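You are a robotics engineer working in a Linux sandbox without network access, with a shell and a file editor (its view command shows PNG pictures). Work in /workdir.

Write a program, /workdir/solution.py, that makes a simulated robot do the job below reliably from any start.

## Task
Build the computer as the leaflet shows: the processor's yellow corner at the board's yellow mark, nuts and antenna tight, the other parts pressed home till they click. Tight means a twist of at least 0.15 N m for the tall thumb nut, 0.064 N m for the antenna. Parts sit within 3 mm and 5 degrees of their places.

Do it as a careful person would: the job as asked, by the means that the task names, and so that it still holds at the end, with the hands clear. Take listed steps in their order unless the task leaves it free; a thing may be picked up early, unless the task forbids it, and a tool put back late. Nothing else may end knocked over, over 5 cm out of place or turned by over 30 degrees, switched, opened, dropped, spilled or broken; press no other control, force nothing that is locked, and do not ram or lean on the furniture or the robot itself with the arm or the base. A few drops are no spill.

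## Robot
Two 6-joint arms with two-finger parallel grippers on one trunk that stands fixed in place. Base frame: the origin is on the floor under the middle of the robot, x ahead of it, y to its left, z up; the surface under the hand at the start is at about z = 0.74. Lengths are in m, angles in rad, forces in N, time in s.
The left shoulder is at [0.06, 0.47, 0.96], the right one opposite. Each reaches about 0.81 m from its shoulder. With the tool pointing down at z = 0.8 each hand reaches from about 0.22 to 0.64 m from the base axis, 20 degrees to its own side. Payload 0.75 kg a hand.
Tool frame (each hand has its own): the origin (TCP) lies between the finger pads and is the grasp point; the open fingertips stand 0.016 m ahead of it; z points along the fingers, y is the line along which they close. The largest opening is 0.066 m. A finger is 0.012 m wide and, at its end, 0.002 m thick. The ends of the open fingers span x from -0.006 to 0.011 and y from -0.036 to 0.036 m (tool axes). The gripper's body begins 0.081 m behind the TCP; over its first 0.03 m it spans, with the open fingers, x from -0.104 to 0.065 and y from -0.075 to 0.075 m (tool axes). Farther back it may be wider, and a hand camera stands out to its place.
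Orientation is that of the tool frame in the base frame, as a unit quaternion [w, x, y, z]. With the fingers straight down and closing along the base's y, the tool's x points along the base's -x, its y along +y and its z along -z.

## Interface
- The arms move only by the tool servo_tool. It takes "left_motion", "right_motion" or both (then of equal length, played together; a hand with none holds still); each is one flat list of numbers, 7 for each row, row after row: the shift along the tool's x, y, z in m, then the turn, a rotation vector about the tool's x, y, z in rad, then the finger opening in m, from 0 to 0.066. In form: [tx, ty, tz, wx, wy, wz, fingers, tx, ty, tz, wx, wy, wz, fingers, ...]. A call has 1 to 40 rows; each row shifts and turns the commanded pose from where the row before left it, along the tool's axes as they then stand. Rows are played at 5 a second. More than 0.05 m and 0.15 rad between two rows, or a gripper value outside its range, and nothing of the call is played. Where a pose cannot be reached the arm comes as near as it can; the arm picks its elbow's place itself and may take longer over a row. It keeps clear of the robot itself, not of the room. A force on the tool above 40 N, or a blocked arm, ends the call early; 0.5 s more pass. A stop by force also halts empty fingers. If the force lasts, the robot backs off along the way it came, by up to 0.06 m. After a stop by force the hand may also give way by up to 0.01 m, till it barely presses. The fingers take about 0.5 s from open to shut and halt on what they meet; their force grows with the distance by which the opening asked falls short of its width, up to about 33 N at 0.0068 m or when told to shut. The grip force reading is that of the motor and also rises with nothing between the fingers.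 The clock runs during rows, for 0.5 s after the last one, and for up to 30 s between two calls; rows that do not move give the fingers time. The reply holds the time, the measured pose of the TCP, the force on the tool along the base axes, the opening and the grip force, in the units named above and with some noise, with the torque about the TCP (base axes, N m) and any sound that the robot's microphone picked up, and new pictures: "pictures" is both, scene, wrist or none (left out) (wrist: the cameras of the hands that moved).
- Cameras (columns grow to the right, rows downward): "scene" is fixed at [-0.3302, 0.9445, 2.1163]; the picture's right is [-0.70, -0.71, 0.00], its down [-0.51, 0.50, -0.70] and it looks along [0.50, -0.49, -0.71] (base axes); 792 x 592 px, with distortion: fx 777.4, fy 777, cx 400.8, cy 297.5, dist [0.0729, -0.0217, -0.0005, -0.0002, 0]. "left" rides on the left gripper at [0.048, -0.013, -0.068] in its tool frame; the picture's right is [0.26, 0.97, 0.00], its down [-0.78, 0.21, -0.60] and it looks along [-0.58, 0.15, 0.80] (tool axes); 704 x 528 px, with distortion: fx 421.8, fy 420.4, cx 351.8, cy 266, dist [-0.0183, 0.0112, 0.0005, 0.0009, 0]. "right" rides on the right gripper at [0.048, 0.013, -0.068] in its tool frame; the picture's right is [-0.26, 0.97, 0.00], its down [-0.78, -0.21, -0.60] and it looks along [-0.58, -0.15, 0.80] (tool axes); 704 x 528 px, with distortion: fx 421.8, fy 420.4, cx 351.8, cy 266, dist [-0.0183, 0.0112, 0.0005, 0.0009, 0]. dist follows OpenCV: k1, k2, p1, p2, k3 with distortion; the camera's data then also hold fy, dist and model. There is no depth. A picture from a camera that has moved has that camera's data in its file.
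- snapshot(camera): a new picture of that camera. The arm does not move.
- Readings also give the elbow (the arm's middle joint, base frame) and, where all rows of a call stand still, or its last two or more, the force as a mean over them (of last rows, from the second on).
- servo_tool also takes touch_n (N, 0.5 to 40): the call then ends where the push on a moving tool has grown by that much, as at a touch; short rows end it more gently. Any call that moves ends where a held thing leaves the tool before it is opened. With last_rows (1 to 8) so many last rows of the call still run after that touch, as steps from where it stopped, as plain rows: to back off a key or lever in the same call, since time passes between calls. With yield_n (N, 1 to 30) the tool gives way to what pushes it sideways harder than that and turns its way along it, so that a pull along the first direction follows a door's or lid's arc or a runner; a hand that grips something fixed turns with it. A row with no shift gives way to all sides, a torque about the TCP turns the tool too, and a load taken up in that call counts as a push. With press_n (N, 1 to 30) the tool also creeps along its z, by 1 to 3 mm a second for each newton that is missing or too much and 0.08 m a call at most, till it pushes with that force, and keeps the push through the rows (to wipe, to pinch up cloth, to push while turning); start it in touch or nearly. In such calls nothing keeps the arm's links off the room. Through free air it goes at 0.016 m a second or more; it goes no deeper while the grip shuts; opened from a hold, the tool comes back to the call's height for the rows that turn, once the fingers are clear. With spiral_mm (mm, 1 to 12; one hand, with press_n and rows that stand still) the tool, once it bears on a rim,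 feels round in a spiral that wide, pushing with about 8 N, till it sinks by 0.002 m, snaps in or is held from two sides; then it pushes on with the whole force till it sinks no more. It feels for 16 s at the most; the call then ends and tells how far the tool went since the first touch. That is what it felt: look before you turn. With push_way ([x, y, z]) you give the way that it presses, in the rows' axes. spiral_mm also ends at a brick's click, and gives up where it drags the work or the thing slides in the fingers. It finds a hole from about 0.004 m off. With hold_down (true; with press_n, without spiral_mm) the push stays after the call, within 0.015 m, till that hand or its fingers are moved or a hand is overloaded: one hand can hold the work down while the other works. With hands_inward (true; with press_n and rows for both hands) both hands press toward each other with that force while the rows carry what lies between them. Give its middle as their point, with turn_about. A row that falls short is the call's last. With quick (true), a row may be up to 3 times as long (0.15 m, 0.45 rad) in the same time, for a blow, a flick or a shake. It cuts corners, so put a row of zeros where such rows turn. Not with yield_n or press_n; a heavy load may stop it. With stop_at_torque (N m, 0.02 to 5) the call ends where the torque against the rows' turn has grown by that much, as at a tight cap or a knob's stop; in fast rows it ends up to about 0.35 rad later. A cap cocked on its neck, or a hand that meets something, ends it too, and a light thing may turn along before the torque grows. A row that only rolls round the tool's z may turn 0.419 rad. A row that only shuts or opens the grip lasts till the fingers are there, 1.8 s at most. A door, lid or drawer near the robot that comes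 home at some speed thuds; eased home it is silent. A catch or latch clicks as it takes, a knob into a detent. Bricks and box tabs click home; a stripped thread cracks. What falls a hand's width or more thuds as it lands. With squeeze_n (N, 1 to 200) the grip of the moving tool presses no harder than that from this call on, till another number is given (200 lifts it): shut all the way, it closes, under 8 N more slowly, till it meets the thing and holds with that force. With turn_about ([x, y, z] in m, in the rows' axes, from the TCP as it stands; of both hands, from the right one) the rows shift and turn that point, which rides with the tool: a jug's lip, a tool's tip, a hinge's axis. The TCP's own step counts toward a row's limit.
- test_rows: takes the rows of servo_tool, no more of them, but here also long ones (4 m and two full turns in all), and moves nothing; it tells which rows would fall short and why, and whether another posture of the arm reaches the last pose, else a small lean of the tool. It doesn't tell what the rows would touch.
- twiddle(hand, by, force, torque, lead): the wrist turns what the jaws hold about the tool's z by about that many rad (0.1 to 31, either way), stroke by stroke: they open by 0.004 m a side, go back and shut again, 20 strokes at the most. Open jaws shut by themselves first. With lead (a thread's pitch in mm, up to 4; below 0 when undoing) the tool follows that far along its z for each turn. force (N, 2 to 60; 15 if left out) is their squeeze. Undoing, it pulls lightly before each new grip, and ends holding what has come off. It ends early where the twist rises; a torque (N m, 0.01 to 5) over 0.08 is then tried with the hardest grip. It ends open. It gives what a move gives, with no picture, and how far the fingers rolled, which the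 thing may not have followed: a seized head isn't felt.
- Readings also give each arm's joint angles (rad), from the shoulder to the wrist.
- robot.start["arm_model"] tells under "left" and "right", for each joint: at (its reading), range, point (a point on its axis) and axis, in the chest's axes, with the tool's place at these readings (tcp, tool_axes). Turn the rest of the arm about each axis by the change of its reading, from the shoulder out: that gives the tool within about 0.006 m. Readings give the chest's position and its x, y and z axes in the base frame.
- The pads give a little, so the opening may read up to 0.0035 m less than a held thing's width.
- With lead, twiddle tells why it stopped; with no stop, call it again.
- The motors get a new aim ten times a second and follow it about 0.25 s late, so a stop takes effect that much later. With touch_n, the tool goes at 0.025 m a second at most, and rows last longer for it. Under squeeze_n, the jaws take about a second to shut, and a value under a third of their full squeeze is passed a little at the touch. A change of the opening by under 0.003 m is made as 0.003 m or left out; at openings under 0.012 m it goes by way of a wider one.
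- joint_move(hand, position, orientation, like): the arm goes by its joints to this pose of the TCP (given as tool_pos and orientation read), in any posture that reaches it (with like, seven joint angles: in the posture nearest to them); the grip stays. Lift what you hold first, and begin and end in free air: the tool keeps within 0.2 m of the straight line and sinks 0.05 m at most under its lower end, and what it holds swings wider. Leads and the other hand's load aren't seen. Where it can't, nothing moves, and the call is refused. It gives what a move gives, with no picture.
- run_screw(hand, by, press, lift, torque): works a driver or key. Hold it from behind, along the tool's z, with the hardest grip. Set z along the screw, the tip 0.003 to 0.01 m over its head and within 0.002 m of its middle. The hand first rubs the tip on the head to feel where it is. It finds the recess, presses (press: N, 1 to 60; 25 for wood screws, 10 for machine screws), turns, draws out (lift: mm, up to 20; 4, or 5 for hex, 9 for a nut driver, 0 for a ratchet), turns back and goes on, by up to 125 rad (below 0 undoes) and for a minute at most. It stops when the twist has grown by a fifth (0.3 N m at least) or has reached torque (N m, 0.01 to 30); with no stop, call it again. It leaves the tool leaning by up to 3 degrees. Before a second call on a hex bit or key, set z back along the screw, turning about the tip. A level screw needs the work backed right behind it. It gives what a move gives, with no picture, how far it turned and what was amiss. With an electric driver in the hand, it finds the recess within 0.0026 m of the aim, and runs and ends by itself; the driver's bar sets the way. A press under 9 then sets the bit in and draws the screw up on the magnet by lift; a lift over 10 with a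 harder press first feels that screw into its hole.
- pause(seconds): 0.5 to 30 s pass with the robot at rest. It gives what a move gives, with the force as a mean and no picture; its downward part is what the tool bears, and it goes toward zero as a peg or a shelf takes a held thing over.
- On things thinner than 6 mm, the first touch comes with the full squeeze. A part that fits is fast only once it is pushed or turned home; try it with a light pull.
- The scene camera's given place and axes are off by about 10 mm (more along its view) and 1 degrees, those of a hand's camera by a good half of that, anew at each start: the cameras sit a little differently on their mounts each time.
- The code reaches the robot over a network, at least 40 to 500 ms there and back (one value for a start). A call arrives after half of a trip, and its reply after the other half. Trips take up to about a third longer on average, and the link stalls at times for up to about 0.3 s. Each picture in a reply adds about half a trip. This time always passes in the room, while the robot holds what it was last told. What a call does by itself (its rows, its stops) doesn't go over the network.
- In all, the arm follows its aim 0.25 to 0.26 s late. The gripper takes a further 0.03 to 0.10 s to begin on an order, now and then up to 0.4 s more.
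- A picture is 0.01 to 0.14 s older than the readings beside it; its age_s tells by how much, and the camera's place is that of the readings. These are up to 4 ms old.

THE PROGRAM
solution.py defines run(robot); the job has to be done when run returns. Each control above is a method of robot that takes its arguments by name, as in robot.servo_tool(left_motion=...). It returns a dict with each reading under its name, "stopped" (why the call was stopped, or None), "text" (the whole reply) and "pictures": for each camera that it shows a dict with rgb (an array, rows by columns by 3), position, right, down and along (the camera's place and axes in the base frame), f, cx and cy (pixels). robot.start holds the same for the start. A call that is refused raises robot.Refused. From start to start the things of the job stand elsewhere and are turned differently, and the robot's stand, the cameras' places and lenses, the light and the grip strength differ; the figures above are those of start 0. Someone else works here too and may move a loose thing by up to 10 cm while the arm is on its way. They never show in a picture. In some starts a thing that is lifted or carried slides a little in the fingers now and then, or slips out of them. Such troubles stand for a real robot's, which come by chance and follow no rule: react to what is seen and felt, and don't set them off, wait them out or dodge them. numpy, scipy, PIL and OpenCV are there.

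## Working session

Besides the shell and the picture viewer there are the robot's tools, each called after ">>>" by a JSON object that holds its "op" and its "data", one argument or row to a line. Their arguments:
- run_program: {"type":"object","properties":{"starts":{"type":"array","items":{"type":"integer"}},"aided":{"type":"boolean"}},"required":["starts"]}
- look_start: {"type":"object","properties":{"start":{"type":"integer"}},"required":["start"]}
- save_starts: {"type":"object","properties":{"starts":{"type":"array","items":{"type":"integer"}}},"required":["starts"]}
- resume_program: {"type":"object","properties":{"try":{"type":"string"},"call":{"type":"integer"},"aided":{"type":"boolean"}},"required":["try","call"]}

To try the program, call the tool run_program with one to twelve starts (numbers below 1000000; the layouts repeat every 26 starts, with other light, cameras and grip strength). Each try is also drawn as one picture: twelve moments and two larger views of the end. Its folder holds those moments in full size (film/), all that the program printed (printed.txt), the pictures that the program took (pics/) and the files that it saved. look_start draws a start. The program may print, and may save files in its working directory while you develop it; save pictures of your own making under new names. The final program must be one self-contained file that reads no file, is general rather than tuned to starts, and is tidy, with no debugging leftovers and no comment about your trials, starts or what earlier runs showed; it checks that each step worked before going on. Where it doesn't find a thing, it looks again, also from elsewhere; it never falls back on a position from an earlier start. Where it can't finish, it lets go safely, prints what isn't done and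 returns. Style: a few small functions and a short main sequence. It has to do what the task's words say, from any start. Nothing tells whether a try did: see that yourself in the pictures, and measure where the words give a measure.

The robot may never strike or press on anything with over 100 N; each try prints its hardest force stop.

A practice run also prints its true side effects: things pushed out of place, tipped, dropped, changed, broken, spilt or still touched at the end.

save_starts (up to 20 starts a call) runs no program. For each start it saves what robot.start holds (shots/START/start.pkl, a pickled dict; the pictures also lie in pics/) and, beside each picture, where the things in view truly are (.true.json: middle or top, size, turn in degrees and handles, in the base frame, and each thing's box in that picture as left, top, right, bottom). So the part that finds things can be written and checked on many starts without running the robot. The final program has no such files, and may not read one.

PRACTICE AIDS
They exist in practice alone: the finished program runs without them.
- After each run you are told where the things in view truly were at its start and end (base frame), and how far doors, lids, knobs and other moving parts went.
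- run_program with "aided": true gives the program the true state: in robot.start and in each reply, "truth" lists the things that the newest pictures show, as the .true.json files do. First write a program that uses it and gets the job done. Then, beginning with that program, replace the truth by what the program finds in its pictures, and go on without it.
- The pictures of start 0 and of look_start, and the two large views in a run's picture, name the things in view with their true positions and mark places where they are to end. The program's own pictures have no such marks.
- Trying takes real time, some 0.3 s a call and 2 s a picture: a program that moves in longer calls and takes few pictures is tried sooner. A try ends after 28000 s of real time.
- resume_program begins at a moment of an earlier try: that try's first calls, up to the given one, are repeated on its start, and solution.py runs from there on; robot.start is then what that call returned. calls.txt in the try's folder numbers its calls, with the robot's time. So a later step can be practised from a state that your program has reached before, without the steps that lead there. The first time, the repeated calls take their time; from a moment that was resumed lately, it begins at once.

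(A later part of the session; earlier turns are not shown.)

>>> {"op": "run_program", "data": {
  "starts": [27,28,29,30,31,33,34,36,39,40,41,49],
  "aided": true
}}

```text
start 27: the program ran to its end; ended at 147 s after 74 calls; force stops 0; side effects: gc chip is still touched; picture: runs/032_start27/film.png
truly, at the start (base frame, m): processor middle [0.682, 0.31, 0.759], turned -102.0 degrees; cooler middle [0.678, 0.437, 0.754], turned -90.0 degrees; tall thumb nut middle [0.57, 0.554, 0.76], turned -60.0 degrees; tall thumb nut middle [0.396, 0.415, 0.76], turned -106.0 degrees; cooler fan middle [0.643, 0.566, 0.748], turned -106.0 degrees; red memory stick middle [0.517, 0.412, 0.763], turned -84.0 degrees; white memory stick middle [0.514, 0.45, 0.763], turned -84.0 degrees; white memory stick middle [0.521, 0.374, 0.763], turned -84.0 degrees; red memory stick middle [0.525, 0.337, 0.763], turned -84.0 degrees; graphics card middle [0.67, -0.21, 0.782], turned -94.0 degrees; sound card middle [0.621, -0.207, 0.773], turned -94.0 degrees; teal drive middle [0.506, -0.12, 0.794], turned -90.0 degrees; teal drive middle [0.506, -0.168, 0.794], turned -90.0 degrees; purple heat sink middle [0.544, -0.268, 0.748], turned -66.0 degrees; yellow flash stick middle [0.379, -0.154, 0.77], turned -117.0 degrees; antenna middle [0.352, -0.208, 0.801], turned -117.0 degrees
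truly, at the end (base frame, m): processor middle [0.427, 0.145, 0.799], turned -91.0 degrees; cooler middle [0.678, 0.437, 0.754], turned -90.0 degrees; tall thumb nut middle [0.57, 0.554, 0.76], turned -60.0 degrees; tall thumb nut middle [0.396, 0.415, 0.76], turned -106.0 degrees; cooler fan middle [0.643, 0.566, 0.748], turned -106.0 degrees; red memory stick middle [0.517, 0.412, 0.763], turned -84.0 degrees; white memory stick middle [0.514, 0.45, 0.763], turned -84.0 degrees; white memory stick middle [0.521, 0.374, 0.763], turned -84.0 degrees; red memory stick middle [0.525, 0.337, 0.763], turned -84.0 degrees; graphics card middle [0.67, -0.21, 0.782], turned -94.0 degrees; sound card middle [0.621, -0.207, 0.773], turned -94.0 degrees; teal drive middle [0.506, -0.12, 0.794], turned -90.0 degrees; teal drive middle [0.506, -0.168, 0.794], turned -90.0 degrees; antenna middle [0.352, -0.208, 0.801], turned -117.0 degrees; computer test frame middle [0.377, 0.108, 0.762], turned -90.0 degrees; drive holder middle [0.506, -0.144, 0.751], turned -90.0 degrees
hares): print('  >',DBG.calls,show(before),show(offset(part,seat)),np.round(shares,2),'F',part.arm.force,*true_of(part.world,part))
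                                                                                     ~~~~~~^^^^^^^^^^^
TypeError: offset() takes 1 positional argument but 2 were given

calls 74 pictures 19 clock 146.6 cpu 19

start 28: the program ran to its end; ended at 204 s after 108 calls; force stops 0; side effects: gc chip is still touched; picture: runs/032_start28/film.png
truly, at the start (base frame, m): processor middle [0.622, 0.287, 0.759], turned -73.0 degrees; cooler middle [0.738, 0.363, 0.754], turned -84.0 degrees; tall thumb nut middle [0.508, 0.501, 0.76], turned -90.0 degrees; tall thumb nut middle [0.632, 0.463, 0.76], turned -102.0 degrees; cooler fan middle [0.745, 0.471, 0.748], turned -59.0 degrees; red memory stick middle [0.463, 0.364, 0.763], turned -80.0 degrees; white memory stick middle [0.456, 0.401, 0.763], turned -80.0 degrees; white memory stick middle [0.47, 0.326, 0.763], turned -80.0 degrees; red memory stick middle [0.477, 0.289, 0.763], turned -80.0 degrees; graphics card middle [0.704, -0.275, 0.782], turned -101.0 degrees; sound card middle [0.655, -0.266, 0.773], turned -101.0 degrees; teal drive middle [0.544, -0.157, 0.794], turned -94.0 degrees; teal drive middle [0.541, -0.205, 0.794], turned -94.0 degrees; purple heat sink middle [0.554, -0.337, 0.748], turned -123.0 degrees; yellow flash stick middle [0.327, -0.081, 0.77], turned -95.0 degrees; antenna middle [0.321, -0.141, 0.801], turned -95.0 degrees
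truly, at the end (base frame, m): processor middle [0.446, 0.094, 0.802], turned -90.0 degrees; cooler middle [0.738, 0.363, 0.754], turned -84.0 degrees; tall thumb nut middle [0.508, 0.501, 0.76], turned -90.0 degrees; tall thumb nut middle [0.632, 0.463, 0.76], turned -102.0 degrees; cooler fan middle [0.745, 0.471, 0.748], turned -59.0 degrees; red memory stick middle [0.463, 0.364, 0.763], turned -80.0 degrees; white memory stick middle [0.456, 0.401, 0.763], turned -80.0 degrees; white memory stick middle [0.47, 0.326, 0.763], turned -80.0 degrees; red memory stick middle [0.477, 0.289, 0.763], turned -80.0 degrees; graphics card middle [0.704, -0.275, 0.782], turned -101.0 degrees; sound card middle [0.655, -0.266, 0.773], turned -101.0 degrees; teal drive middle [0.544, -0.157, 0.794], turned -94.0 degrees; teal drive middle [0.541, -0.205, 0.794], turned -94.0 degrees; purple heat sink middle [0.554, -0.337, 0.748], turned -123.0 degrees; yellow flash stick middle [0.326, -0.125, 0.77], turned -94.0 degrees; antenna middle [0.322, -0.185, 0.801], turned -94.0 degrees
hares): print('  >',DBG.calls,show(before),show(offset(part,seat)),np.round(shares,2),'F',part.arm.force,*true_of(part.world,part))
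                                                                                     ~~~~~~^^^^^^^^^^^
TypeError: offset() takes 1 positional argument but 2 were given

calls 108 pictures 25 clock 203.9 cpu 26

start 29: the program ran to its end; ended at 217 s after 106 calls; force stops 0; side effects: gc chip is still touched; picture: runs/032_start29/film.png
truly, at the start (base frame, m): processor middle [0.554, 0.218, 0.759], turned -108.0 degrees; cooler middle [0.77, 0.279, 0.754], turned -56.0 degrees; tall thumb nut middle [0.589, 0.304, 0.76], turned -99.0 degrees; tall thumb nut middle [0.542, 0.294, 0.76], turned -79.0 degrees; cooler fan middle [0.704, 0.435, 0.748], turned -96.0 degrees; red memory stick middle [0.408, 0.284, 0.763], turned -80.0 degrees; white memory stick middle [0.401, 0.322, 0.763], turned -80.0 degrees; white memory stick middle [0.415, 0.247, 0.763], turned -80.0 degrees; red memory stick middle [0.421, 0.21, 0.763], turned -80.0 degrees; graphics card middle [0.658, -0.27, 0.782], turned -77.0 degrees; sound card middle [0.61, -0.281, 0.773], turned -77.0 degrees; teal drive middle [0.497, -0.225, 0.794], turned -96.0 degrees; teal drive middle [0.492, -0.272, 0.794], turned -96.0 degrees; purple heat sink middle [0.511, -0.365, 0.748], turned -80.0 degrees; yellow flash stick middle [0.315, -0.142, 0.77], turned -65.0 degrees; antenna middle [0.34, -0.196, 0.801], turned -65.0 degrees
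truly, at the end (base frame, m): processor middle [0.398, 0.043, 0.801], turned -90.0 degrees; cooler middle [0.77, 0.279, 0.754], turned -56.0 degrees; tall thumb nut middle [0.589, 0.304, 0.76], turned -99.0 degrees; tall thumb nut middle [0.542, 0.294, 0.76], turned -79.0 degrees; cooler fan middle [0.704, 0.435, 0.748], turned -96.0 degrees; red memory stick middle [0.408, 0.284, 0.763], turned -80.0 degrees; white memory stick middle [0.401, 0.322, 0.763], turned -80.0 degrees; white memory stick middle [0.415, 0.247, 0.763], turned -80.0 degrees; red memory stick middle [0.421, 0.21, 0.763], turned -80.0 degrees; graphics card middle [0.658, -0.27, 0.782], turned -77.0 degrees; sound card middle [0.61, -0.281, 0.773], turned -77.0 degrees; teal drive middle [0.497, -0.225, 0.794], turned -96.0 degrees; teal drive middle [0.492, -0.272, 0.794], turned -96.0 degrees; purple heat sink middle [0.511, -0.365, 0.748], turned -80.0 degrees; yellow flash stick middle [0.314, -0.184, 0.77], turned -65.0 degrees; antenna middle [0.339, -0.239, 0.801], turned -65.0 degrees
hares): print('  >',DBG.calls,show(before),show(offset(part,seat)),np.round(shares,2),'F',part.arm.force,*true_of(part.world,part))
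                                                                                     ~~~~~~^^^^^^^^^^^
TypeError: offset() takes 1 positional argument but 2 were given

calls 106 pictures 25 clock 217.1 cpu 25

start 30: the program ran to its end; ended at 145 s after 76 calls; force stops 0; side effects: gc chip is still touched; picture: runs/032_start30/film.png
truly, at the start (base frame, m): processor middle [0.715, 0.221, 0.759], turned -124.0 degrees; cooler middle [0.694, 0.385, 0.754], turned -97.0 degrees; tall thumb nut middle [0.432, 0.464, 0.76], turned -111.0 degrees; tall thumb nut middle [0.568, 0.468, 0.76], turned -108.0 degrees; cooler fan middle [0.633, 0.469, 0.748], turned -89.0 degrees; red memory stick middle [0.508, 0.35, 0.763], turned -82.0 degrees; white memory stick middle [0.502, 0.387, 0.763], turned -82.0 degrees; white memory stick middle [0.513, 0.312, 0.763], turned -82.0 degrees; red memory stick middle [0.518, 0.274, 0.763], turned -82.0 degrees; graphics card middle [0.653, -0.251, 0.782], turned -100.0 degrees; sound card middle [0.605, -0.242, 0.773], turned -100.0 degrees; teal drive middle [0.505, -0.166, 0.794], turned -90.0 degrees; teal drive middle [0.505, -0.214, 0.794], turned -90.0 degrees; purple heat sink middle [0.441, -0.315, 0.748], turned -102.0 degrees; yellow flash stick middle [0.347, -0.132, 0.77], turned -90.0 degrees; antenna middle [0.347, -0.192, 0.801], turned -90.0 degrees
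truly, at the end (base frame, m): processor middle [0.447, 0.092, 0.8], turned -90.0 degrees; cooler middle [0.694, 0.385, 0.754], turned -97.0 degrees; tall thumb nut middle [0.432, 0.464, 0.76], turned -111.0 degrees; tall thumb nut middle [0.568, 0.468, 0.76], turned -108.0 degrees; cooler fan middle [0.633, 0.469, 0.748], turned -89.0 degrees; red memory stick middle [0.508, 0.35, 0.763], turned -82.0 degrees; white memory stick middle [0.502, 0.387, 0.763], turned -82.0 degrees; white memory stick middle [0.513, 0.312, 0.763], turned -82.0 degrees; red memory stick middle [0.518, 0.274, 0.763], turned -82.0 degrees; graphics card middle [0.653, -0.251, 0.782], turned -100.0 degrees; sound card middle [0.605, -0.242, 0.773], turned -100.0 degrees; teal drive middle [0.505, -0.166, 0.794], turned -90.0 degrees; teal drive middle [0.505, -0.214, 0.794], turned -90.0 degrees; purple heat sink middle [0.441, -0.315, 0.748], turned -102.0 degrees; yellow flash stick middle [0.347, -0.132, 0.77], turned -90.0 degrees; antenna middle [0.347, -0.192, 0.801], turned -90.0 degrees
hares): print('  >',DBG.calls,show(before),show(offset(part,seat)),np.round(shares,2),'F',part.arm.force,*true_of(part.world,part))
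                                                                                     ~~~~~~^^^^^^^^^^^
TypeError: offset() takes 1 positional argument but 2 were given

calls 76 pictures 19 clock 144.7 cpu 19

start 31: the program ran to its end; ended at 181 s after 80 calls; force stops 0; side effects: gc chip is still touched; picture: runs/032_start31/film.png
truly, at the start (base frame, m): processor middle [0.622, 0.237, 0.759], turned -98.0 degrees; cooler middle [0.645, 0.319, 0.754], turned -98.0 degrees; tall thumb nut middle [0.558, 0.42, 0.76], turned -73.0 degrees; tall thumb nut middle [0.463, 0.436, 0.76], turned -96.0 degrees; cooler fan middle [0.693, 0.409, 0.748], turned -101.0 degrees; red memory stick middle [0.474, 0.307, 0.763], turned -96.0 degrees; white memory stick middle [0.478, 0.345, 0.763], turned -96.0 degrees; white memory stick middle [0.47, 0.269, 0.763], turned -96.0 degrees; red memory stick middle [0.466, 0.231, 0.763], turned -96.0 degrees; graphics card middle [0.663, -0.276, 0.782], turned -66.0 degrees; sound card middle [0.618, -0.297, 0.773], turned -66.0 degrees; teal drive middle [0.488, -0.222, 0.794], turned -92.0 degrees; teal drive middle [0.487, -0.27, 0.794], turned -92.0 degrees; purple heat sink middle [0.486, -0.335, 0.748], turned -79.0 degrees; yellow flash stick middle [0.378, -0.192, 0.77], turned -70.0 degrees; antenna middle [0.398, -0.249, 0.801], turned -70.0 degrees
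truly, at the end (base frame, m): processor middle [0.4, 0.042, 0.8], turned -90.0 degrees; cooler middle [0.645, 0.319, 0.754], turned -98.0 degrees; tall thumb nut middle [0.558, 0.42, 0.76], turned -73.0 degrees; tall thumb nut middle [0.463, 0.436, 0.76], turned -96.0 degrees; cooler fan middle [0.693, 0.409, 0.748], turned -101.0 degrees; red memory stick middle [0.474, 0.307, 0.763], turned -96.0 degrees; white memory stick middle [0.478, 0.345, 0.763], turned -96.0 degrees; white memory stick middle [0.47, 0.269, 0.763], turned -96.0 degrees; red memory stick middle [0.466, 0.231, 0.763], turned -96.0 degrees; graphics card middle [0.663, -0.276, 0.782], turned -66.0 degrees; sound card middle [0.618, -0.297, 0.773], turned -66.0 degrees; teal drive middle [0.488, -0.222, 0.794], turned -92.0 degrees; teal drive middle [0.487, -0.27, 0.794], turned -92.0 degrees; purple heat sink middle [0.486, -0.335, 0.748], turned -79.0 degrees; yellow flash stick middle [0.378, -0.192, 0.77], turned -70.0 degrees; antenna middle [0.398, -0.249, 0.801], turned -70.0 degrees
hares): print('  >',DBG.calls,show(before),show(offset(part,seat)),np.round(shares,2),'F',part.arm.force,*true_of(part.world,part))
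                                                                                     ~~~~~~^^^^^^^^^^^
TypeError: offset() takes 1 positional argument but 2 were given

calls 80 pictures 20 clock 180.2 cpu 19

start 33: the program ran to its end; ended at 177 s after 81 calls; force stops 0; side effects: gc chip is still touched; picture: runs/032_start33/film.png
truly, at the start (base frame, m): processor middle [0.682, 0.282, 0.759], turned -72.0 degrees; cooler middle [0.711, 0.37, 0.754], turned -98.0 degrees; tall thumb nut middle [0.496, 0.416, 0.76], turned -90.0 degrees; tall thumb nut middle [0.436, 0.479, 0.76], turned -81.0 degrees; cooler fan middle [0.728, 0.488, 0.748], turned -65.0 degrees; red memory stick middle [0.506, 0.32, 0.763], turned -90.0 degrees; white memory stick middle [0.506, 0.358, 0.763], turned -90.0 degrees; white memory stick middle [0.506, 0.282, 0.763], turned -90.0 degrees; red memory stick middle [0.506, 0.244, 0.763], turned -90.0 degrees; graphics card middle [0.672, -0.265, 0.782], turned -63.0 degrees; sound card middle [0.628, -0.288, 0.773], turned -63.0 degrees; teal drive middle [0.496, -0.171, 0.794], turned -97.0 degrees; teal drive middle [0.491, -0.219, 0.794], turned -97.0 degrees; purple heat sink middle [0.479, -0.323, 0.748], turned -97.0 degrees; yellow flash stick middle [0.405, -0.225, 0.77], turned -101.0 degrees; antenna middle [0.394, -0.284, 0.801], turned -101.0 degrees
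truly, at the end (base frame, m): processor middle [0.449, 0.094, 0.798], turned -89.0 degrees; cooler middle [0.711, 0.37, 0.754], turned -98.0 degrees; tall thumb nut middle [0.496, 0.416, 0.76], turned -90.0 degrees; tall thumb nut middle [0.436, 0.479, 0.76], turned -81.0 degrees; cooler fan middle [0.728, 0.488, 0.748], turned -65.0 degrees; red memory stick middle [0.506, 0.32, 0.763], turned -90.0 degrees; white memory stick middle [0.506, 0.358, 0.763], turned -90.0 degrees; white memory stick middle [0.506, 0.282, 0.763], turned -90.0 degrees; red memory stick middle [0.506, 0.244, 0.763], turned -90.0 degrees; graphics card middle [0.672, -0.265, 0.782], turned -63.0 degrees; sound card middle [0.628, -0.288, 0.773], turned -63.0 degrees; teal drive middle [0.496, -0.171, 0.794], turned -97.0 degrees; teal drive middle [0.491, -0.219, 0.794], turned -97.0 degrees; yellow flash stick middle [0.405, -0.225, 0.77], turned -101.0 degrees; antenna middle [0.394, -0.284, 0.801], turned -101.0 degrees; computer test frame middle [0.4, 0.063, 0.762], turned -89.0 degrees
hares): print('  >',DBG.calls,show(before),show(offset(part,seat)),np.round(shares,2),'F',part.arm.force,*true_of(part.world,part))
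                                                                                     ~~~~~~^^^^^^^^^^^
TypeError: offset() takes 1 positional argument but 2 were given

calls 81 pictures 19 clock 176.4 cpu 19

start 34: the program ran to its end; ended at 228 s after 113 calls; force stops 0; side effects: gc chip is still touched; picture: runs/032_start34/film.png
truly, at the start (base frame, m): processor middle [0.741, 0.291, 0.759], turned -108.0 degrees; cooler middle [0.693, 0.421, 0.754], turned -110.0 degrees; tall thumb nut middle [0.526, 0.441, 0.76], turned -67.0 degrees; tall thumb nut middle [0.578, 0.414, 0.76], turned -99.0 degrees; cooler fan middle [0.639, 0.513, 0.748], turned -89.0 degrees; red memory stick middle [0.358, 0.388, 0.763], turned -78.0 degrees; white memory stick middle [0.35, 0.425, 0.763], turned -78.0 degrees; white memory stick middle [0.366, 0.351, 0.763], turned -78.0 degrees; red memory stick middle [0.373, 0.314, 0.763], turned -78.0 degrees; graphics card middle [0.691, -0.197, 0.782], turned -74.0 degrees; sound card middle [0.643, -0.21, 0.773], turned -74.0 degrees; teal drive middle [0.522, -0.122, 0.794], turned -79.0 degrees; teal drive middle [0.531, -0.169, 0.794], turned -79.0 degrees; purple heat sink middle [0.385, -0.18, 0.748], turned -81.0 degrees; yellow flash stick middle [0.359, -0.059, 0.77], turned -104.0 degrees; antenna middle [0.345, -0.117, 0.801], turned -104.0 degrees
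truly, at the end (base frame, m): processor middle [0.428, 0.147, 0.798], turned -89.0 degrees; cooler middle [0.693, 0.421, 0.754], turned -110.0 degrees; tall thumb nut middle [0.526, 0.441, 0.76], turned -67.0 degrees; tall thumb nut middle [0.578, 0.414, 0.76], turned -99.0 degrees; cooler fan middle [0.639, 0.513, 0.748], turned -89.0 degrees; red memory stick middle [0.358, 0.388, 0.763], turned -78.0 degrees; white memory stick middle [0.35, 0.425, 0.763], turned -78.0 degrees; white memory stick middle [0.366, 0.351, 0.763], turned -78.0 degrees; red memory stick middle [0.373, 0.314, 0.763], turned -78.0 degrees; graphics card middle [0.691, -0.197, 0.782], turned -74.0 degrees; sound card middle [0.643, -0.21, 0.773], turned -74.0 degrees; teal drive middle [0.522, -0.122, 0.794], turned -79.0 degrees; teal drive middle [0.531, -0.169, 0.794], turned -79.0 degrees; purple heat sink middle [0.385, -0.18, 0.748], turned -81.0 degrees; antenna middle [0.316, -0.137, 0.801], turned -104.0 degrees; computer test frame middle [0.379, 0.113, 0.762], turned -89.0 degrees
hares): print('  >',DBG.calls,show(before),show(offset(part,seat)),np.round(shares,2),'F',part.arm.force,*true_of(part.world,part))
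                                                                                     ~~~~~~^^^^^^^^^^^
TypeError: offset() takes 1 positional argument but 2 were given

calls 113 pictures 29 clock 228.2 cpu 31

start 36: the program ran to its end; ended at 277 s after 168 calls; force stops 0; side effects: none; picture: runs/032_start36/film.png
truly, at the start (base frame, m): processor middle [0.688, 0.318, 0.759], turned -108.0 degrees; cooler middle [0.614, 0.418, 0.754], turned -73.0 degrees; tall thumb nut middle [0.586, 0.553, 0.76], turned -116.0 degrees; tall thumb nut middle [0.508, 0.526, 0.76], turned -107.0 degrees; cooler fan middle [0.655, 0.54, 0.748], turned -69.0 degrees; red memory stick middle [0.433, 0.417, 0.763], turned -91.0 degrees; white memory stick middle [0.434, 0.455, 0.763], turned -91.0 degrees; white memory stick middle [0.432, 0.379, 0.763], turned -91.0 degrees; red memory stick middle [0.431, 0.341, 0.763], turned -91.0 degrees; graphics card middle [0.636, -0.218, 0.782], turned -87.0 degrees; sound card middle [0.587, -0.221, 0.773], turned -87.0 degrees; teal drive middle [0.49, -0.11, 0.794], turned -92.0 degrees; teal drive middle [0.489, -0.158, 0.794], turned -92.0 degrees; purple heat sink middle [0.486, -0.27, 0.748], turned -78.0 degrees; yellow flash stick middle [0.317, -0.028, 0.77], turned -104.0 degrees; antenna middle [0.303, -0.086, 0.801], turned -104.0 degrees
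truly, at the end (base frame, m): processor middle [0.688, 0.318, 0.759], turned -108.0 degrees; cooler middle [0.614, 0.418, 0.754], turned -73.0 degrees; tall thumb nut middle [0.586, 0.553, 0.76], turned -116.0 degrees; tall thumb nut middle [0.508, 0.526, 0.76], turned -107.0 degrees; cooler fan middle [0.655, 0.54, 0.748], turned -69.0 degrees; red memory stick middle [0.433, 0.417, 0.763], turned -91.0 degrees; white memory stick middle [0.434, 0.455, 0.763], turned -91.0 degrees; white memory stick middle [0.432, 0.379, 0.763], turned -91.0 degrees; red memory stick middle [0.431, 0.341, 0.763], turned -91.0 degrees; graphics card middle [0.636, -0.218, 0.782], turned -87.0 degrees; sound card middle [0.587, -0.221, 0.773], turned -87.0 degrees; teal drive middle [0.49, -0.11, 0.794], turned -92.0 degrees; teal drive middle [0.489, -0.158, 0.794], turned -92.0 degrees; purple heat sink middle [0.486, -0.27, 0.748], turned -78.0 degrees; yellow flash stick middle [0.308, -0.071, 0.77], turned -86.0 degrees; antenna middle [0.312, -0.131, 0.801], turned -86.0 degrees
74 mishap the fingers have missed the board
90 mishap the fingers have missed the board
110 mishap the fingers have missed the board
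128 mishap the fingers have missed the board
147 mishap the fingers have missed the board
168 mishap the fingers have missed the board
^^^^^^^^^^^^^^^^^^^^^^^^^^^^
  File "solution.py", line 1318, in slide
    shut_on(handle, width, 6 * MM)
    ~~~~~~~^^^^^^^^^^^^^^^^^^^^^^^
  File "solution.py", line 1276, in shut_on
    raise Failed("the fingers have missed the " + thing.name)
<run_path>.Failed: the fingers have missed the board

calls 168 pictures 31 clock 276.6 cpu 27

start 39: the program ran to its end; ended at 214 s after 105 calls; force stops 0; side effects: gc chip is still touched; picture: runs/032_start39/film.png
truly, at the start (base frame, m): processor middle [0.685, 0.243, 0.759], turned -111.0 degrees; cooler middle [0.731, 0.33, 0.754], turned -101.0 degrees; tall thumb nut middle [0.63, 0.393, 0.76], turned -60.0 degrees; tall thumb nut middle [0.61, 0.302, 0.76], turned -124.0 degrees; cooler fan middle [0.776, 0.436, 0.748], turned -95.0 degrees; red memory stick middle [0.498, 0.303, 0.763], turned -86.0 degrees; white memory stick middle [0.495, 0.341, 0.763], turned -86.0 degrees; white memory stick middle [0.501, 0.265, 0.763], turned -86.0 degrees; red memory stick middle [0.504, 0.227, 0.763], turned -86.0 degrees; graphics card middle [0.707, -0.325, 0.782], turned -95.0 degrees; sound card middle [0.658, -0.321, 0.773], turned -95.0 degrees; teal drive middle [0.543, -0.23, 0.794], turned -81.0 degrees; teal drive middle [0.55, -0.278, 0.794], turned -81.0 degrees; purple heat sink middle [0.491, -0.362, 0.748], turned -70.0 degrees; yellow flash stick middle [0.385, -0.131, 0.77], turned -121.0 degrees; antenna middle [0.355, -0.182, 0.801], turned -121.0 degrees
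truly, at the end (base frame, m): processor middle [0.408, 0.048, 0.801], turned -91.0 degrees; cooler middle [0.731, 0.33, 0.754], turned -101.0 degrees; tall thumb nut middle [0.63, 0.393, 0.76], turned -60.0 degrees; tall thumb nut middle [0.61, 0.302, 0.76], turned -124.0 degrees; cooler fan middle [0.776, 0.436, 0.748], turned -95.0 degrees; red memory stick middle [0.498, 0.303, 0.763], turned -86.0 degrees; white memory stick middle [0.495, 0.341, 0.763], turned -86.0 degrees; white memory stick middle [0.501, 0.265, 0.763], turned -86.0 degrees; red memory stick middle [0.504, 0.227, 0.763], turned -86.0 degrees; graphics card middle [0.707, -0.325, 0.782], turned -95.0 degrees; sound card middle [0.658, -0.321, 0.773], turned -95.0 degrees; teal drive middle [0.543, -0.23, 0.794], turned -81.0 degrees; teal drive middle [0.55, -0.278, 0.794], turned -81.0 degrees; purple heat sink middle [0.491, -0.362, 0.748], turned -70.0 degrees; antenna middle [0.355, -0.227, 0.801], turned -121.0 degrees; computer test frame middle [0.358, 0.013, 0.762], turned -90.0 degrees
hares): print('  >',DBG.calls,show(before),show(offset(part,seat)),np.round(shares,2),'F',part.arm.force,*true_of(part.world,part))
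                                                                                     ~~~~~~^^^^^^^^^^^
TypeError: offset() takes 1 positional argument but 2 were given

calls 105 pictures 23 clock 214.0 cpu 21

start 40: the program ran to its end; ended at 200 s after 105 calls; force stops 0; side effects: gc chip is still touched; picture: runs/032_start40/film.png
truly, at the start (base frame, m): processor middle [0.625, 0.292, 0.759], turned -88.0 degrees; cooler middle [0.733, 0.331, 0.754], turned -89.0 degrees; tall thumb nut middle [0.582, 0.396, 0.76], turned -104.0 degrees; tall thumb nut middle [0.446, 0.402, 0.76], turned -102.0 degrees; cooler fan middle [0.652, 0.438, 0.748], turned -73.0 degrees; red memory stick middle [0.466, 0.295, 0.763], turned -102.0 degrees; white memory stick middle [0.474, 0.332, 0.763], turned -102.0 degrees; white memory stick middle [0.458, 0.258, 0.763], turned -102.0 degrees; red memory stick middle [0.45, 0.221, 0.763], turned -102.0 degrees; graphics card middle [0.684, -0.291, 0.782], turned -71.0 degrees; sound card middle [0.637, -0.307, 0.773], turned -71.0 degrees; teal drive middle [0.519, -0.229, 0.794], turned -107.0 degrees; teal drive middle [0.505, -0.275, 0.794], turned -107.0 degrees; purple heat sink middle [0.493, -0.388, 0.748], turned -111.0 degrees; yellow flash stick middle [0.343, -0.097, 0.77], turned -105.0 degrees; antenna middle [0.328, -0.155, 0.801], turned -105.0 degrees
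truly, at the end (base frame, m): processor middle [0.409, 0.047, 0.801], turned -91.0 degrees; cooler middle [0.733, 0.331, 0.754], turned -89.0 degrees; tall thumb nut middle [0.582, 0.396, 0.76], turned -104.0 degrees; tall thumb nut middle [0.446, 0.402, 0.76], turned -102.0 degrees; cooler fan middle [0.652, 0.438, 0.748], turned -73.0 degrees; red memory stick middle [0.466, 0.295, 0.763], turned -102.0 degrees; white memory stick middle [0.474, 0.332, 0.763], turned -102.0 degrees; white memory stick middle [0.458, 0.258, 0.763], turned -102.0 degrees; red memory stick middle [0.45, 0.221, 0.763], turned -102.0 degrees; graphics card middle [0.684, -0.291, 0.782], turned -71.0 degrees; sound card middle [0.637, -0.307, 0.773], turned -71.0 degrees; teal drive middle [0.519, -0.229, 0.794], turned -107.0 degrees; teal drive middle [0.505, -0.275, 0.794], turned -107.0 degrees; purple heat sink middle [0.493, -0.388, 0.748], turned -111.0 degrees; yellow flash stick middle [0.342, -0.187, 0.77], turned -105.0 degrees; antenna middle [0.327, -0.245, 0.801], turned -104.0 degrees
hares): print('  >',DBG.calls,show(before),show(offset(part,seat)),np.round(shares,2),'F',part.arm.force,*true_of(part.world,part))
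                                                                                     ~~~~~~^^^^^^^^^^^
TypeError: offset() takes 1 positional argument but 2 were given

calls 105 pictures 25 clock 200.1 cpu 26

start 41: the program ran to its end; ended at 172 s after 85 calls; force stops 0; side effects: gc chip is still touched; picture: runs/032_start41/film.png
truly, at the start (base frame, m): processor middle [0.649, 0.233, 0.759], turned -113.0 degrees; cooler middle [0.674, 0.324, 0.754], turned -98.0 degrees; tall thumb nut middle [0.508, 0.45, 0.76], turned -105.0 degrees; tall thumb nut middle [0.51, 0.407, 0.76], turned -53.0 degrees; cooler fan middle [0.743, 0.438, 0.748], turned -58.0 degrees; red memory stick middle [0.515, 0.284, 0.763], turned -87.0 degrees; white memory stick middle [0.513, 0.322, 0.763], turned -87.0 degrees; white memory stick middle [0.517, 0.246, 0.763], turned -87.0 degrees; red memory stick middle [0.519, 0.208, 0.763], turned -87.0 degrees; graphics card middle [0.734, -0.275, 0.782], turned -86.0 degrees; sound card middle [0.684, -0.278, 0.773], turned -86.0 degrees; teal drive middle [0.581, -0.222, 0.794], turned -79.0 degrees; teal drive middle [0.59, -0.269, 0.794], turned -79.0 degrees; purple heat sink middle [0.45, -0.284, 0.748], turned -101.0 degrees; yellow flash stick middle [0.351, -0.181, 0.77], turned -74.0 degrees; antenna middle [0.367, -0.239, 0.801], turned -74.0 degrees
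truly, at the end (base frame, m): processor middle [0.401, 0.041, 0.797], turned -90.0 degrees; cooler middle [0.674, 0.324, 0.754], turned -98.0 degrees; tall thumb nut middle [0.508, 0.45, 0.76], turned -105.0 degrees; tall thumb nut middle [0.51, 0.407, 0.76], turned -53.0 degrees; cooler fan middle [0.743, 0.438, 0.748], turned -58.0 degrees; red memory stick middle [0.515, 0.284, 0.763], turned -87.0 degrees; white memory stick middle [0.513, 0.322, 0.763], turned -87.0 degrees; white memory stick middle [0.517, 0.246, 0.763], turned -87.0 degrees; red memory stick middle [0.519, 0.208, 0.763], turned -87.0 degrees; graphics card middle [0.734, -0.275, 0.782], turned -86.0 degrees; sound card middle [0.684, -0.278, 0.773], turned -86.0 degrees; teal drive middle [0.581, -0.222, 0.794], turned -79.0 degrees; teal drive middle [0.59, -0.269, 0.794], turned -79.0 degrees; purple heat sink middle [0.45, -0.284, 0.748], turned -101.0 degrees; yellow flash stick middle [0.351, -0.181, 0.77], turned -74.0 degrees; computer test frame middle [0.349, 0.008, 0.762], turned -90.0 degrees
hares): print('  >',DBG.calls,show(before),show(offset(part,seat)),np.round(shares,2),'F',part.arm.force,*true_of(part.world,part))
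                                                                                     ~~~~~~^^^^^^^^^^^
TypeError: offset() takes 1 positional argument but 2 were given

calls 85 pictures 22 clock 171.7 cpu 24

start 49: the program ran to its end; ended at 259 s after 111 calls; force stops 0; side effects: gc chip is still touched; picture: runs/032_start49/film.png
truly, at the start (base frame, m): processor middle [0.645, 0.253, 0.759], turned -107.0 degrees; cooler middle [0.646, 0.341, 0.754], turned -92.0 degrees; tall thumb nut middle [0.663, 0.45, 0.76], turned -61.0 degrees; tall thumb nut middle [0.541, 0.41, 0.76], turned -104.0 degrees; cooler fan middle [0.75, 0.356, 0.748], turned -86.0 degrees; red memory stick middle [0.453, 0.308, 0.763], turned -79.0 degrees; white memory stick middle [0.445, 0.345, 0.763], turned -79.0 degrees; white memory stick middle [0.46, 0.27, 0.763], turned -79.0 degrees; red memory stick middle [0.467, 0.233, 0.763], turned -79.0 degrees; graphics card middle [0.756, -0.311, 0.782], turned -89.0 degrees; sound card middle [0.706, -0.312, 0.773], turned -89.0 degrees; teal drive middle [0.547, -0.235, 0.794], turned -88.0 degrees; teal drive middle [0.549, -0.283, 0.794], turned -88.0 degrees; purple heat sink middle [0.433, -0.245, 0.748], turned -99.0 degrees; yellow flash stick middle [0.326, -0.117, 0.77], turned -73.0 degrees; antenna middle [0.343, -0.175, 0.801], turned -73.0 degrees
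truly, at the end (base frame, m): processor middle [0.399, 0.042, 0.798], turned -90.0 degrees; cooler middle [0.646, 0.341, 0.754], turned -92.0 degrees; tall thumb nut middle [0.663, 0.45, 0.76], turned -61.0 degrees; cooler fan middle [0.75, 0.356, 0.748], turned -86.0 degrees; red memory stick middle [0.453, 0.308, 0.763], turned -79.0 degrees; white memory stick middle [0.445, 0.345, 0.763], turned -79.0 degrees; white memory stick middle [0.46, 0.27, 0.763], turned -79.0 degrees; red memory stick middle [0.467, 0.233, 0.763], turned -79.0 degrees; graphics card middle [0.756, -0.311, 0.782], turned -89.0 degrees; sound card middle [0.706, -0.312, 0.773], turned -89.0 degrees; teal drive middle [0.547, -0.235, 0.794], turned -88.0 degrees; teal drive middle [0.549, -0.283, 0.794], turned -88.0 degrees; purple heat sink middle [0.433, -0.245, 0.748], turned -99.0 degrees; yellow flash stick middle [0.315, -0.184, 0.77], turned -53.0 degrees; antenna middle [0.352, -0.231, 0.801], turned -53.0 degrees; computer test frame middle [0.351, 0.01, 0.762], turned -90.0 degrees
hares): print('  >',DBG.calls,show(before),show(offset(part,seat)),np.round(shares,2),'F',part.arm.force,*true_of(part.world,part))
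                                                                                     ~~~~~~^^^^^^^^^^^
TypeError: offset() takes 1 positional argument but 2 were given

calls 111 pictures 25 clock 258.7 cpu 26
```

```bash
cd /workdir && wc -l src/*.py dev/debug.py && cat dev/debug.py && cat dev/make.py
```

```text
   81 src/a_geometry.py
   83 src/b_solids.py
  131 src/c_parts.py
  234 src/d_vision.py
   89 src/e_belief.py
  167 src/f_arms.py
  119 src/g_moves.py
  121 src/h_desk.py
  100 src/i_finding.py
  219 src/j_taking.py
  133 src/k_fitting.py
   66 src/l_main.py
   68 dev/debug.py
 1611 total
import pickle, time, traceback
np.set_printoptions(precision=3, suppress=True, linewidth=200)
def F(x): return x
import builtins
def print(*a):
    with open('say.txt','a') as f: builtins.print(*a,file=f)
def tell(*a): print(*a);builtins.print(*a)
class DBG: calls=0; log=[]; fits=[]; steer=False; fit=True; t0=time.process_time(); shots=0; clock=0; say=True; truth={}
def DEBUG_SAY(*a):
    if DBG.say: print('   .',*[round(float(x),4) if isinstance(x,(float,np.floating)) else x for x in a])
def DEBUG_STEER(arm,e):
    if DBG.steer: print('   steer',(e[:3]*1e3).round(1),(e[3:]/DEG).round(1),((arm.q-getattr(arm,'q0',arm.q))*1e3).round(),(arm.lag*1e3).round());arm.q0=arm.q
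def DEBUG_CALL(desk,name,args,reply):
    DBG.calls+=1;DBG.clock=reply.get('clock');DBG.shots+=len(reply.get('pictures') or {})
    known=('clock','left_','right_','left joints','right joints','chest')
    extra=[l for l in reply['text'].split('\n') if l and not l.startswith(known)]
    DBG.truth.update({(x['name'],tuple(x['centre'])):(DBG.calls,x) for x in things(reply)});extra=[l for l in extra if not l.startswith(('truth','stops so far')) and l!='heard: fake click' and l!=reply['stopped']]
    if extra or reply['stopped']: print('  !',DBG.calls,name,{k:v for k,v in args.items() if 'motion' not in k},reply['stopped'],extra)
    DBG.log.append(dict(n=DBG.calls,name=name,args=args,r={k:v for k,v in reply.items() if k!='pictures'},q=[a.q for a in desk.arms],lag=[a.lag for a in desk.arms],err=[a.errors for a in desk.arms]))
def DEBUG(view,scene,body,share,count,u):
    if not hasattr(view,'n'): view.n=DBG.calls
    if DBG.fit: print('   .','fit',view.n,view.camera.name,body.name,round(share,2),count,'u',round(norm(u),1),(twist_of(inv(body.pose())@scene[0][1])/np.repeat([MM,DEG],3)).round(1))
    DBG.fits.append(dict(n=view.n,cam=view.camera.name,name=body.name,T=view.T,B=scene[0][1],share=share,count=count))
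    if getattr(DBG,'draw',True):
        im=np.clip(view.rgb[...,::-1],0,255).astype(np.uint8).copy();e=Edges(view,scene,5,1500)
        if e.count:
            px,_=e.flow(view,inv(view.T)@scene[0][1]);d,g=e.match(view,px,2.5)
            for p,dd,gg in zip(px,d,g): cv2.circle(im,tuple(int(v) for v in np.round(p*16)),12,(0,255,255) if gg>.4 and abs(dd)<.8 else (255,0,255) if gg>.4 else (0,0,255),-1,cv2.LINE_AA,4)
        cv2.putText(im,f'{view.n} {view.camera.name} {body.name} {share:.2f} {count}',(4,520),0,.6,(0,255,0),2)
        cv2.imwrite(f'f{view.n:04d}_{len(DBG.fits):03d}_{body.name.replace(" ","_")}.jpg',im,[1,88])
def dump(): pickle.dump(dict(log=DBG.log,fits=DBG.fits),open('log.pkl','wb'));tell('calls',DBG.calls,'pictures',DBG.shots,'clock',DBG.clock,'cpu',round(time.process_time()-DBG.t0))
def keep(desk,tag=''):
    B=desk.bodies;plain=lambda v:v is None or isinstance(v,(int,float,bool,np.ndarray,np.floating))
    skip=('section','depth','height','width','turns','sign','twist','clicks')
    st=dict(start=DBG.start,calls=DBG.calls,cov=desk.cov,gains={B.index(k):v for k,v in desk.gains.items()},
      bodies=[(b.parent and B.index(b.parent),{k:v for k,v in vars(b).items() if plain(v) and k not in skip and k not in('parent','shape')}) for b in B])
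    pickle.dump(st,open(f'k{DBG.calls}.pkl','wb'));print('== kept',DBG.calls,tag,'t',DBG.clock)
def restore(robot):
    import base64,zlib,types
    st=pickle.loads(zlib.decompress(base64.b85decode(STATE)));DBG.start=st['start'];DBG.calls=st['calls']+(st['calls']==62)
    desk=Desk(types.SimpleNamespace(start=st['start']));desk.robot=robot;B=desk.bodies;desk.cov=st['cov'];desk.gains={B[k]:v for k,v in st['gains'].items()}
    for b,(p,d) in zip(B,st['bodies']): b.parent=None if p is None else B[p];vars(b).update(d)
    for a in desk.arms: a.shape=Shape(hand(a.gap));desk.lenses[a.camera]=View({**st['start']['pictures'][a.name],'rgb':np.zeros((528,704,3))},np.eye(4))
    return desk
def begin(robot):
    DBG.start={**{k:v for k,v in robot.start.items() if k!='truth'},'pictures':{c:{k:v for k,v in p.items() if k!='rgb'} for c,p in robot.start['pictures'].items()}}
def show(T): return (twist_of(T)/np.repeat([MM,DEG],3)).round(1)
def st(tag,arm): print(tag,'#',DBG.calls,'p',(arm.pose()[:3,3]*1e3).round(1),'lag',(arm.lag*1e3).round(),'F',arm.force,'gap',round(arm.gap*1e3,1))
def DEBUG_SNAP(r): DBG.calls+=1;return r
def things(r):
    t=r.get('truth') or [];return t['things'] if isinstance(t,dict) else t
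def true_of(desk,part):
    c=apply(part.pose(),(part.shape.low+part.shape.high)/2);g=[x for n,x in DBG.truth.values() if part.name.split()[-1] in x['name'] and n>=DBG.calls-1]
    if not g: return '',''
    x=min(g,key=lambda x:norm(c-x['centre']));return 'true z %.0f'%(x['foot_top_z'][0]*1e3-740),((c-x['centre'])*1e3).round(1),x['tilt']
def DEBUG_SEEN(part,seat,before,shares): print('  >',DBG.calls,show(before),show(offset(part,seat)),np.round(shares,2),'F',part.arm.force,*true_of(part.world,part))
def DEBUG_KEEP(desk,tag,part=None):
    if part and tag=='placed' and getattr(part,'told',0): return
    if part and tag=='placed': part.told=1
    keep(desk,tag+' '+(part.name if part else ''))
def census(desk,truth):
    out=[]
    for p in desk.parts:
        if not p.known(): out.append(p.name[:4]+':?');continue
        c=apply(p.pose(),(p.shape.low+p.shape.high)/2);x=min([x for x in truth if p.name in x['name']] or truth,key=lambda x:norm(c-x['centre']))
        out.append('%.0f/%.0f'%(norm((c-x['centre'])[:2])*1e3,wrap(yaw_of(p.pose())-(x['yaw']+90)*DEG,2*np.pi/(p.turns or 360))/DEG))
    return ' '.join(out)
def DEBUG_TELL(*a): tell(DBG.calls,*a)
"make.py [experiment.py ...] [state.pkl]: writes solution.py from src, the debug hooks and an experiment"
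import sys,os,base64,zlib
src=''.join(open('/workdir/src/'+f).read() for f in sorted(os.listdir('/workdir/src')) if f.endswith('.py'))
a=src.index('# ----')
src=src[:a]+open('/workdir/dev/debug.py').read()+src[a:]+'\nSTATE=None\n'
for f in sys.argv[1:]: src+='\nSTATE=%r\n'%base64.b85encode(zlib.compress(open(f,'rb').read())) if f.endswith('.pkl') else '\n'+open(f).read()
src+='''
_run=run
def run(robot):
    try:
        if not STATE: begin(robot)
        _run(robot)
    except Exception: print(traceback.format_exc());tell(traceback.format_exc()[-300:])
    finally: dump()
'''
open('/workdir/solution.py','w').write(src)
```

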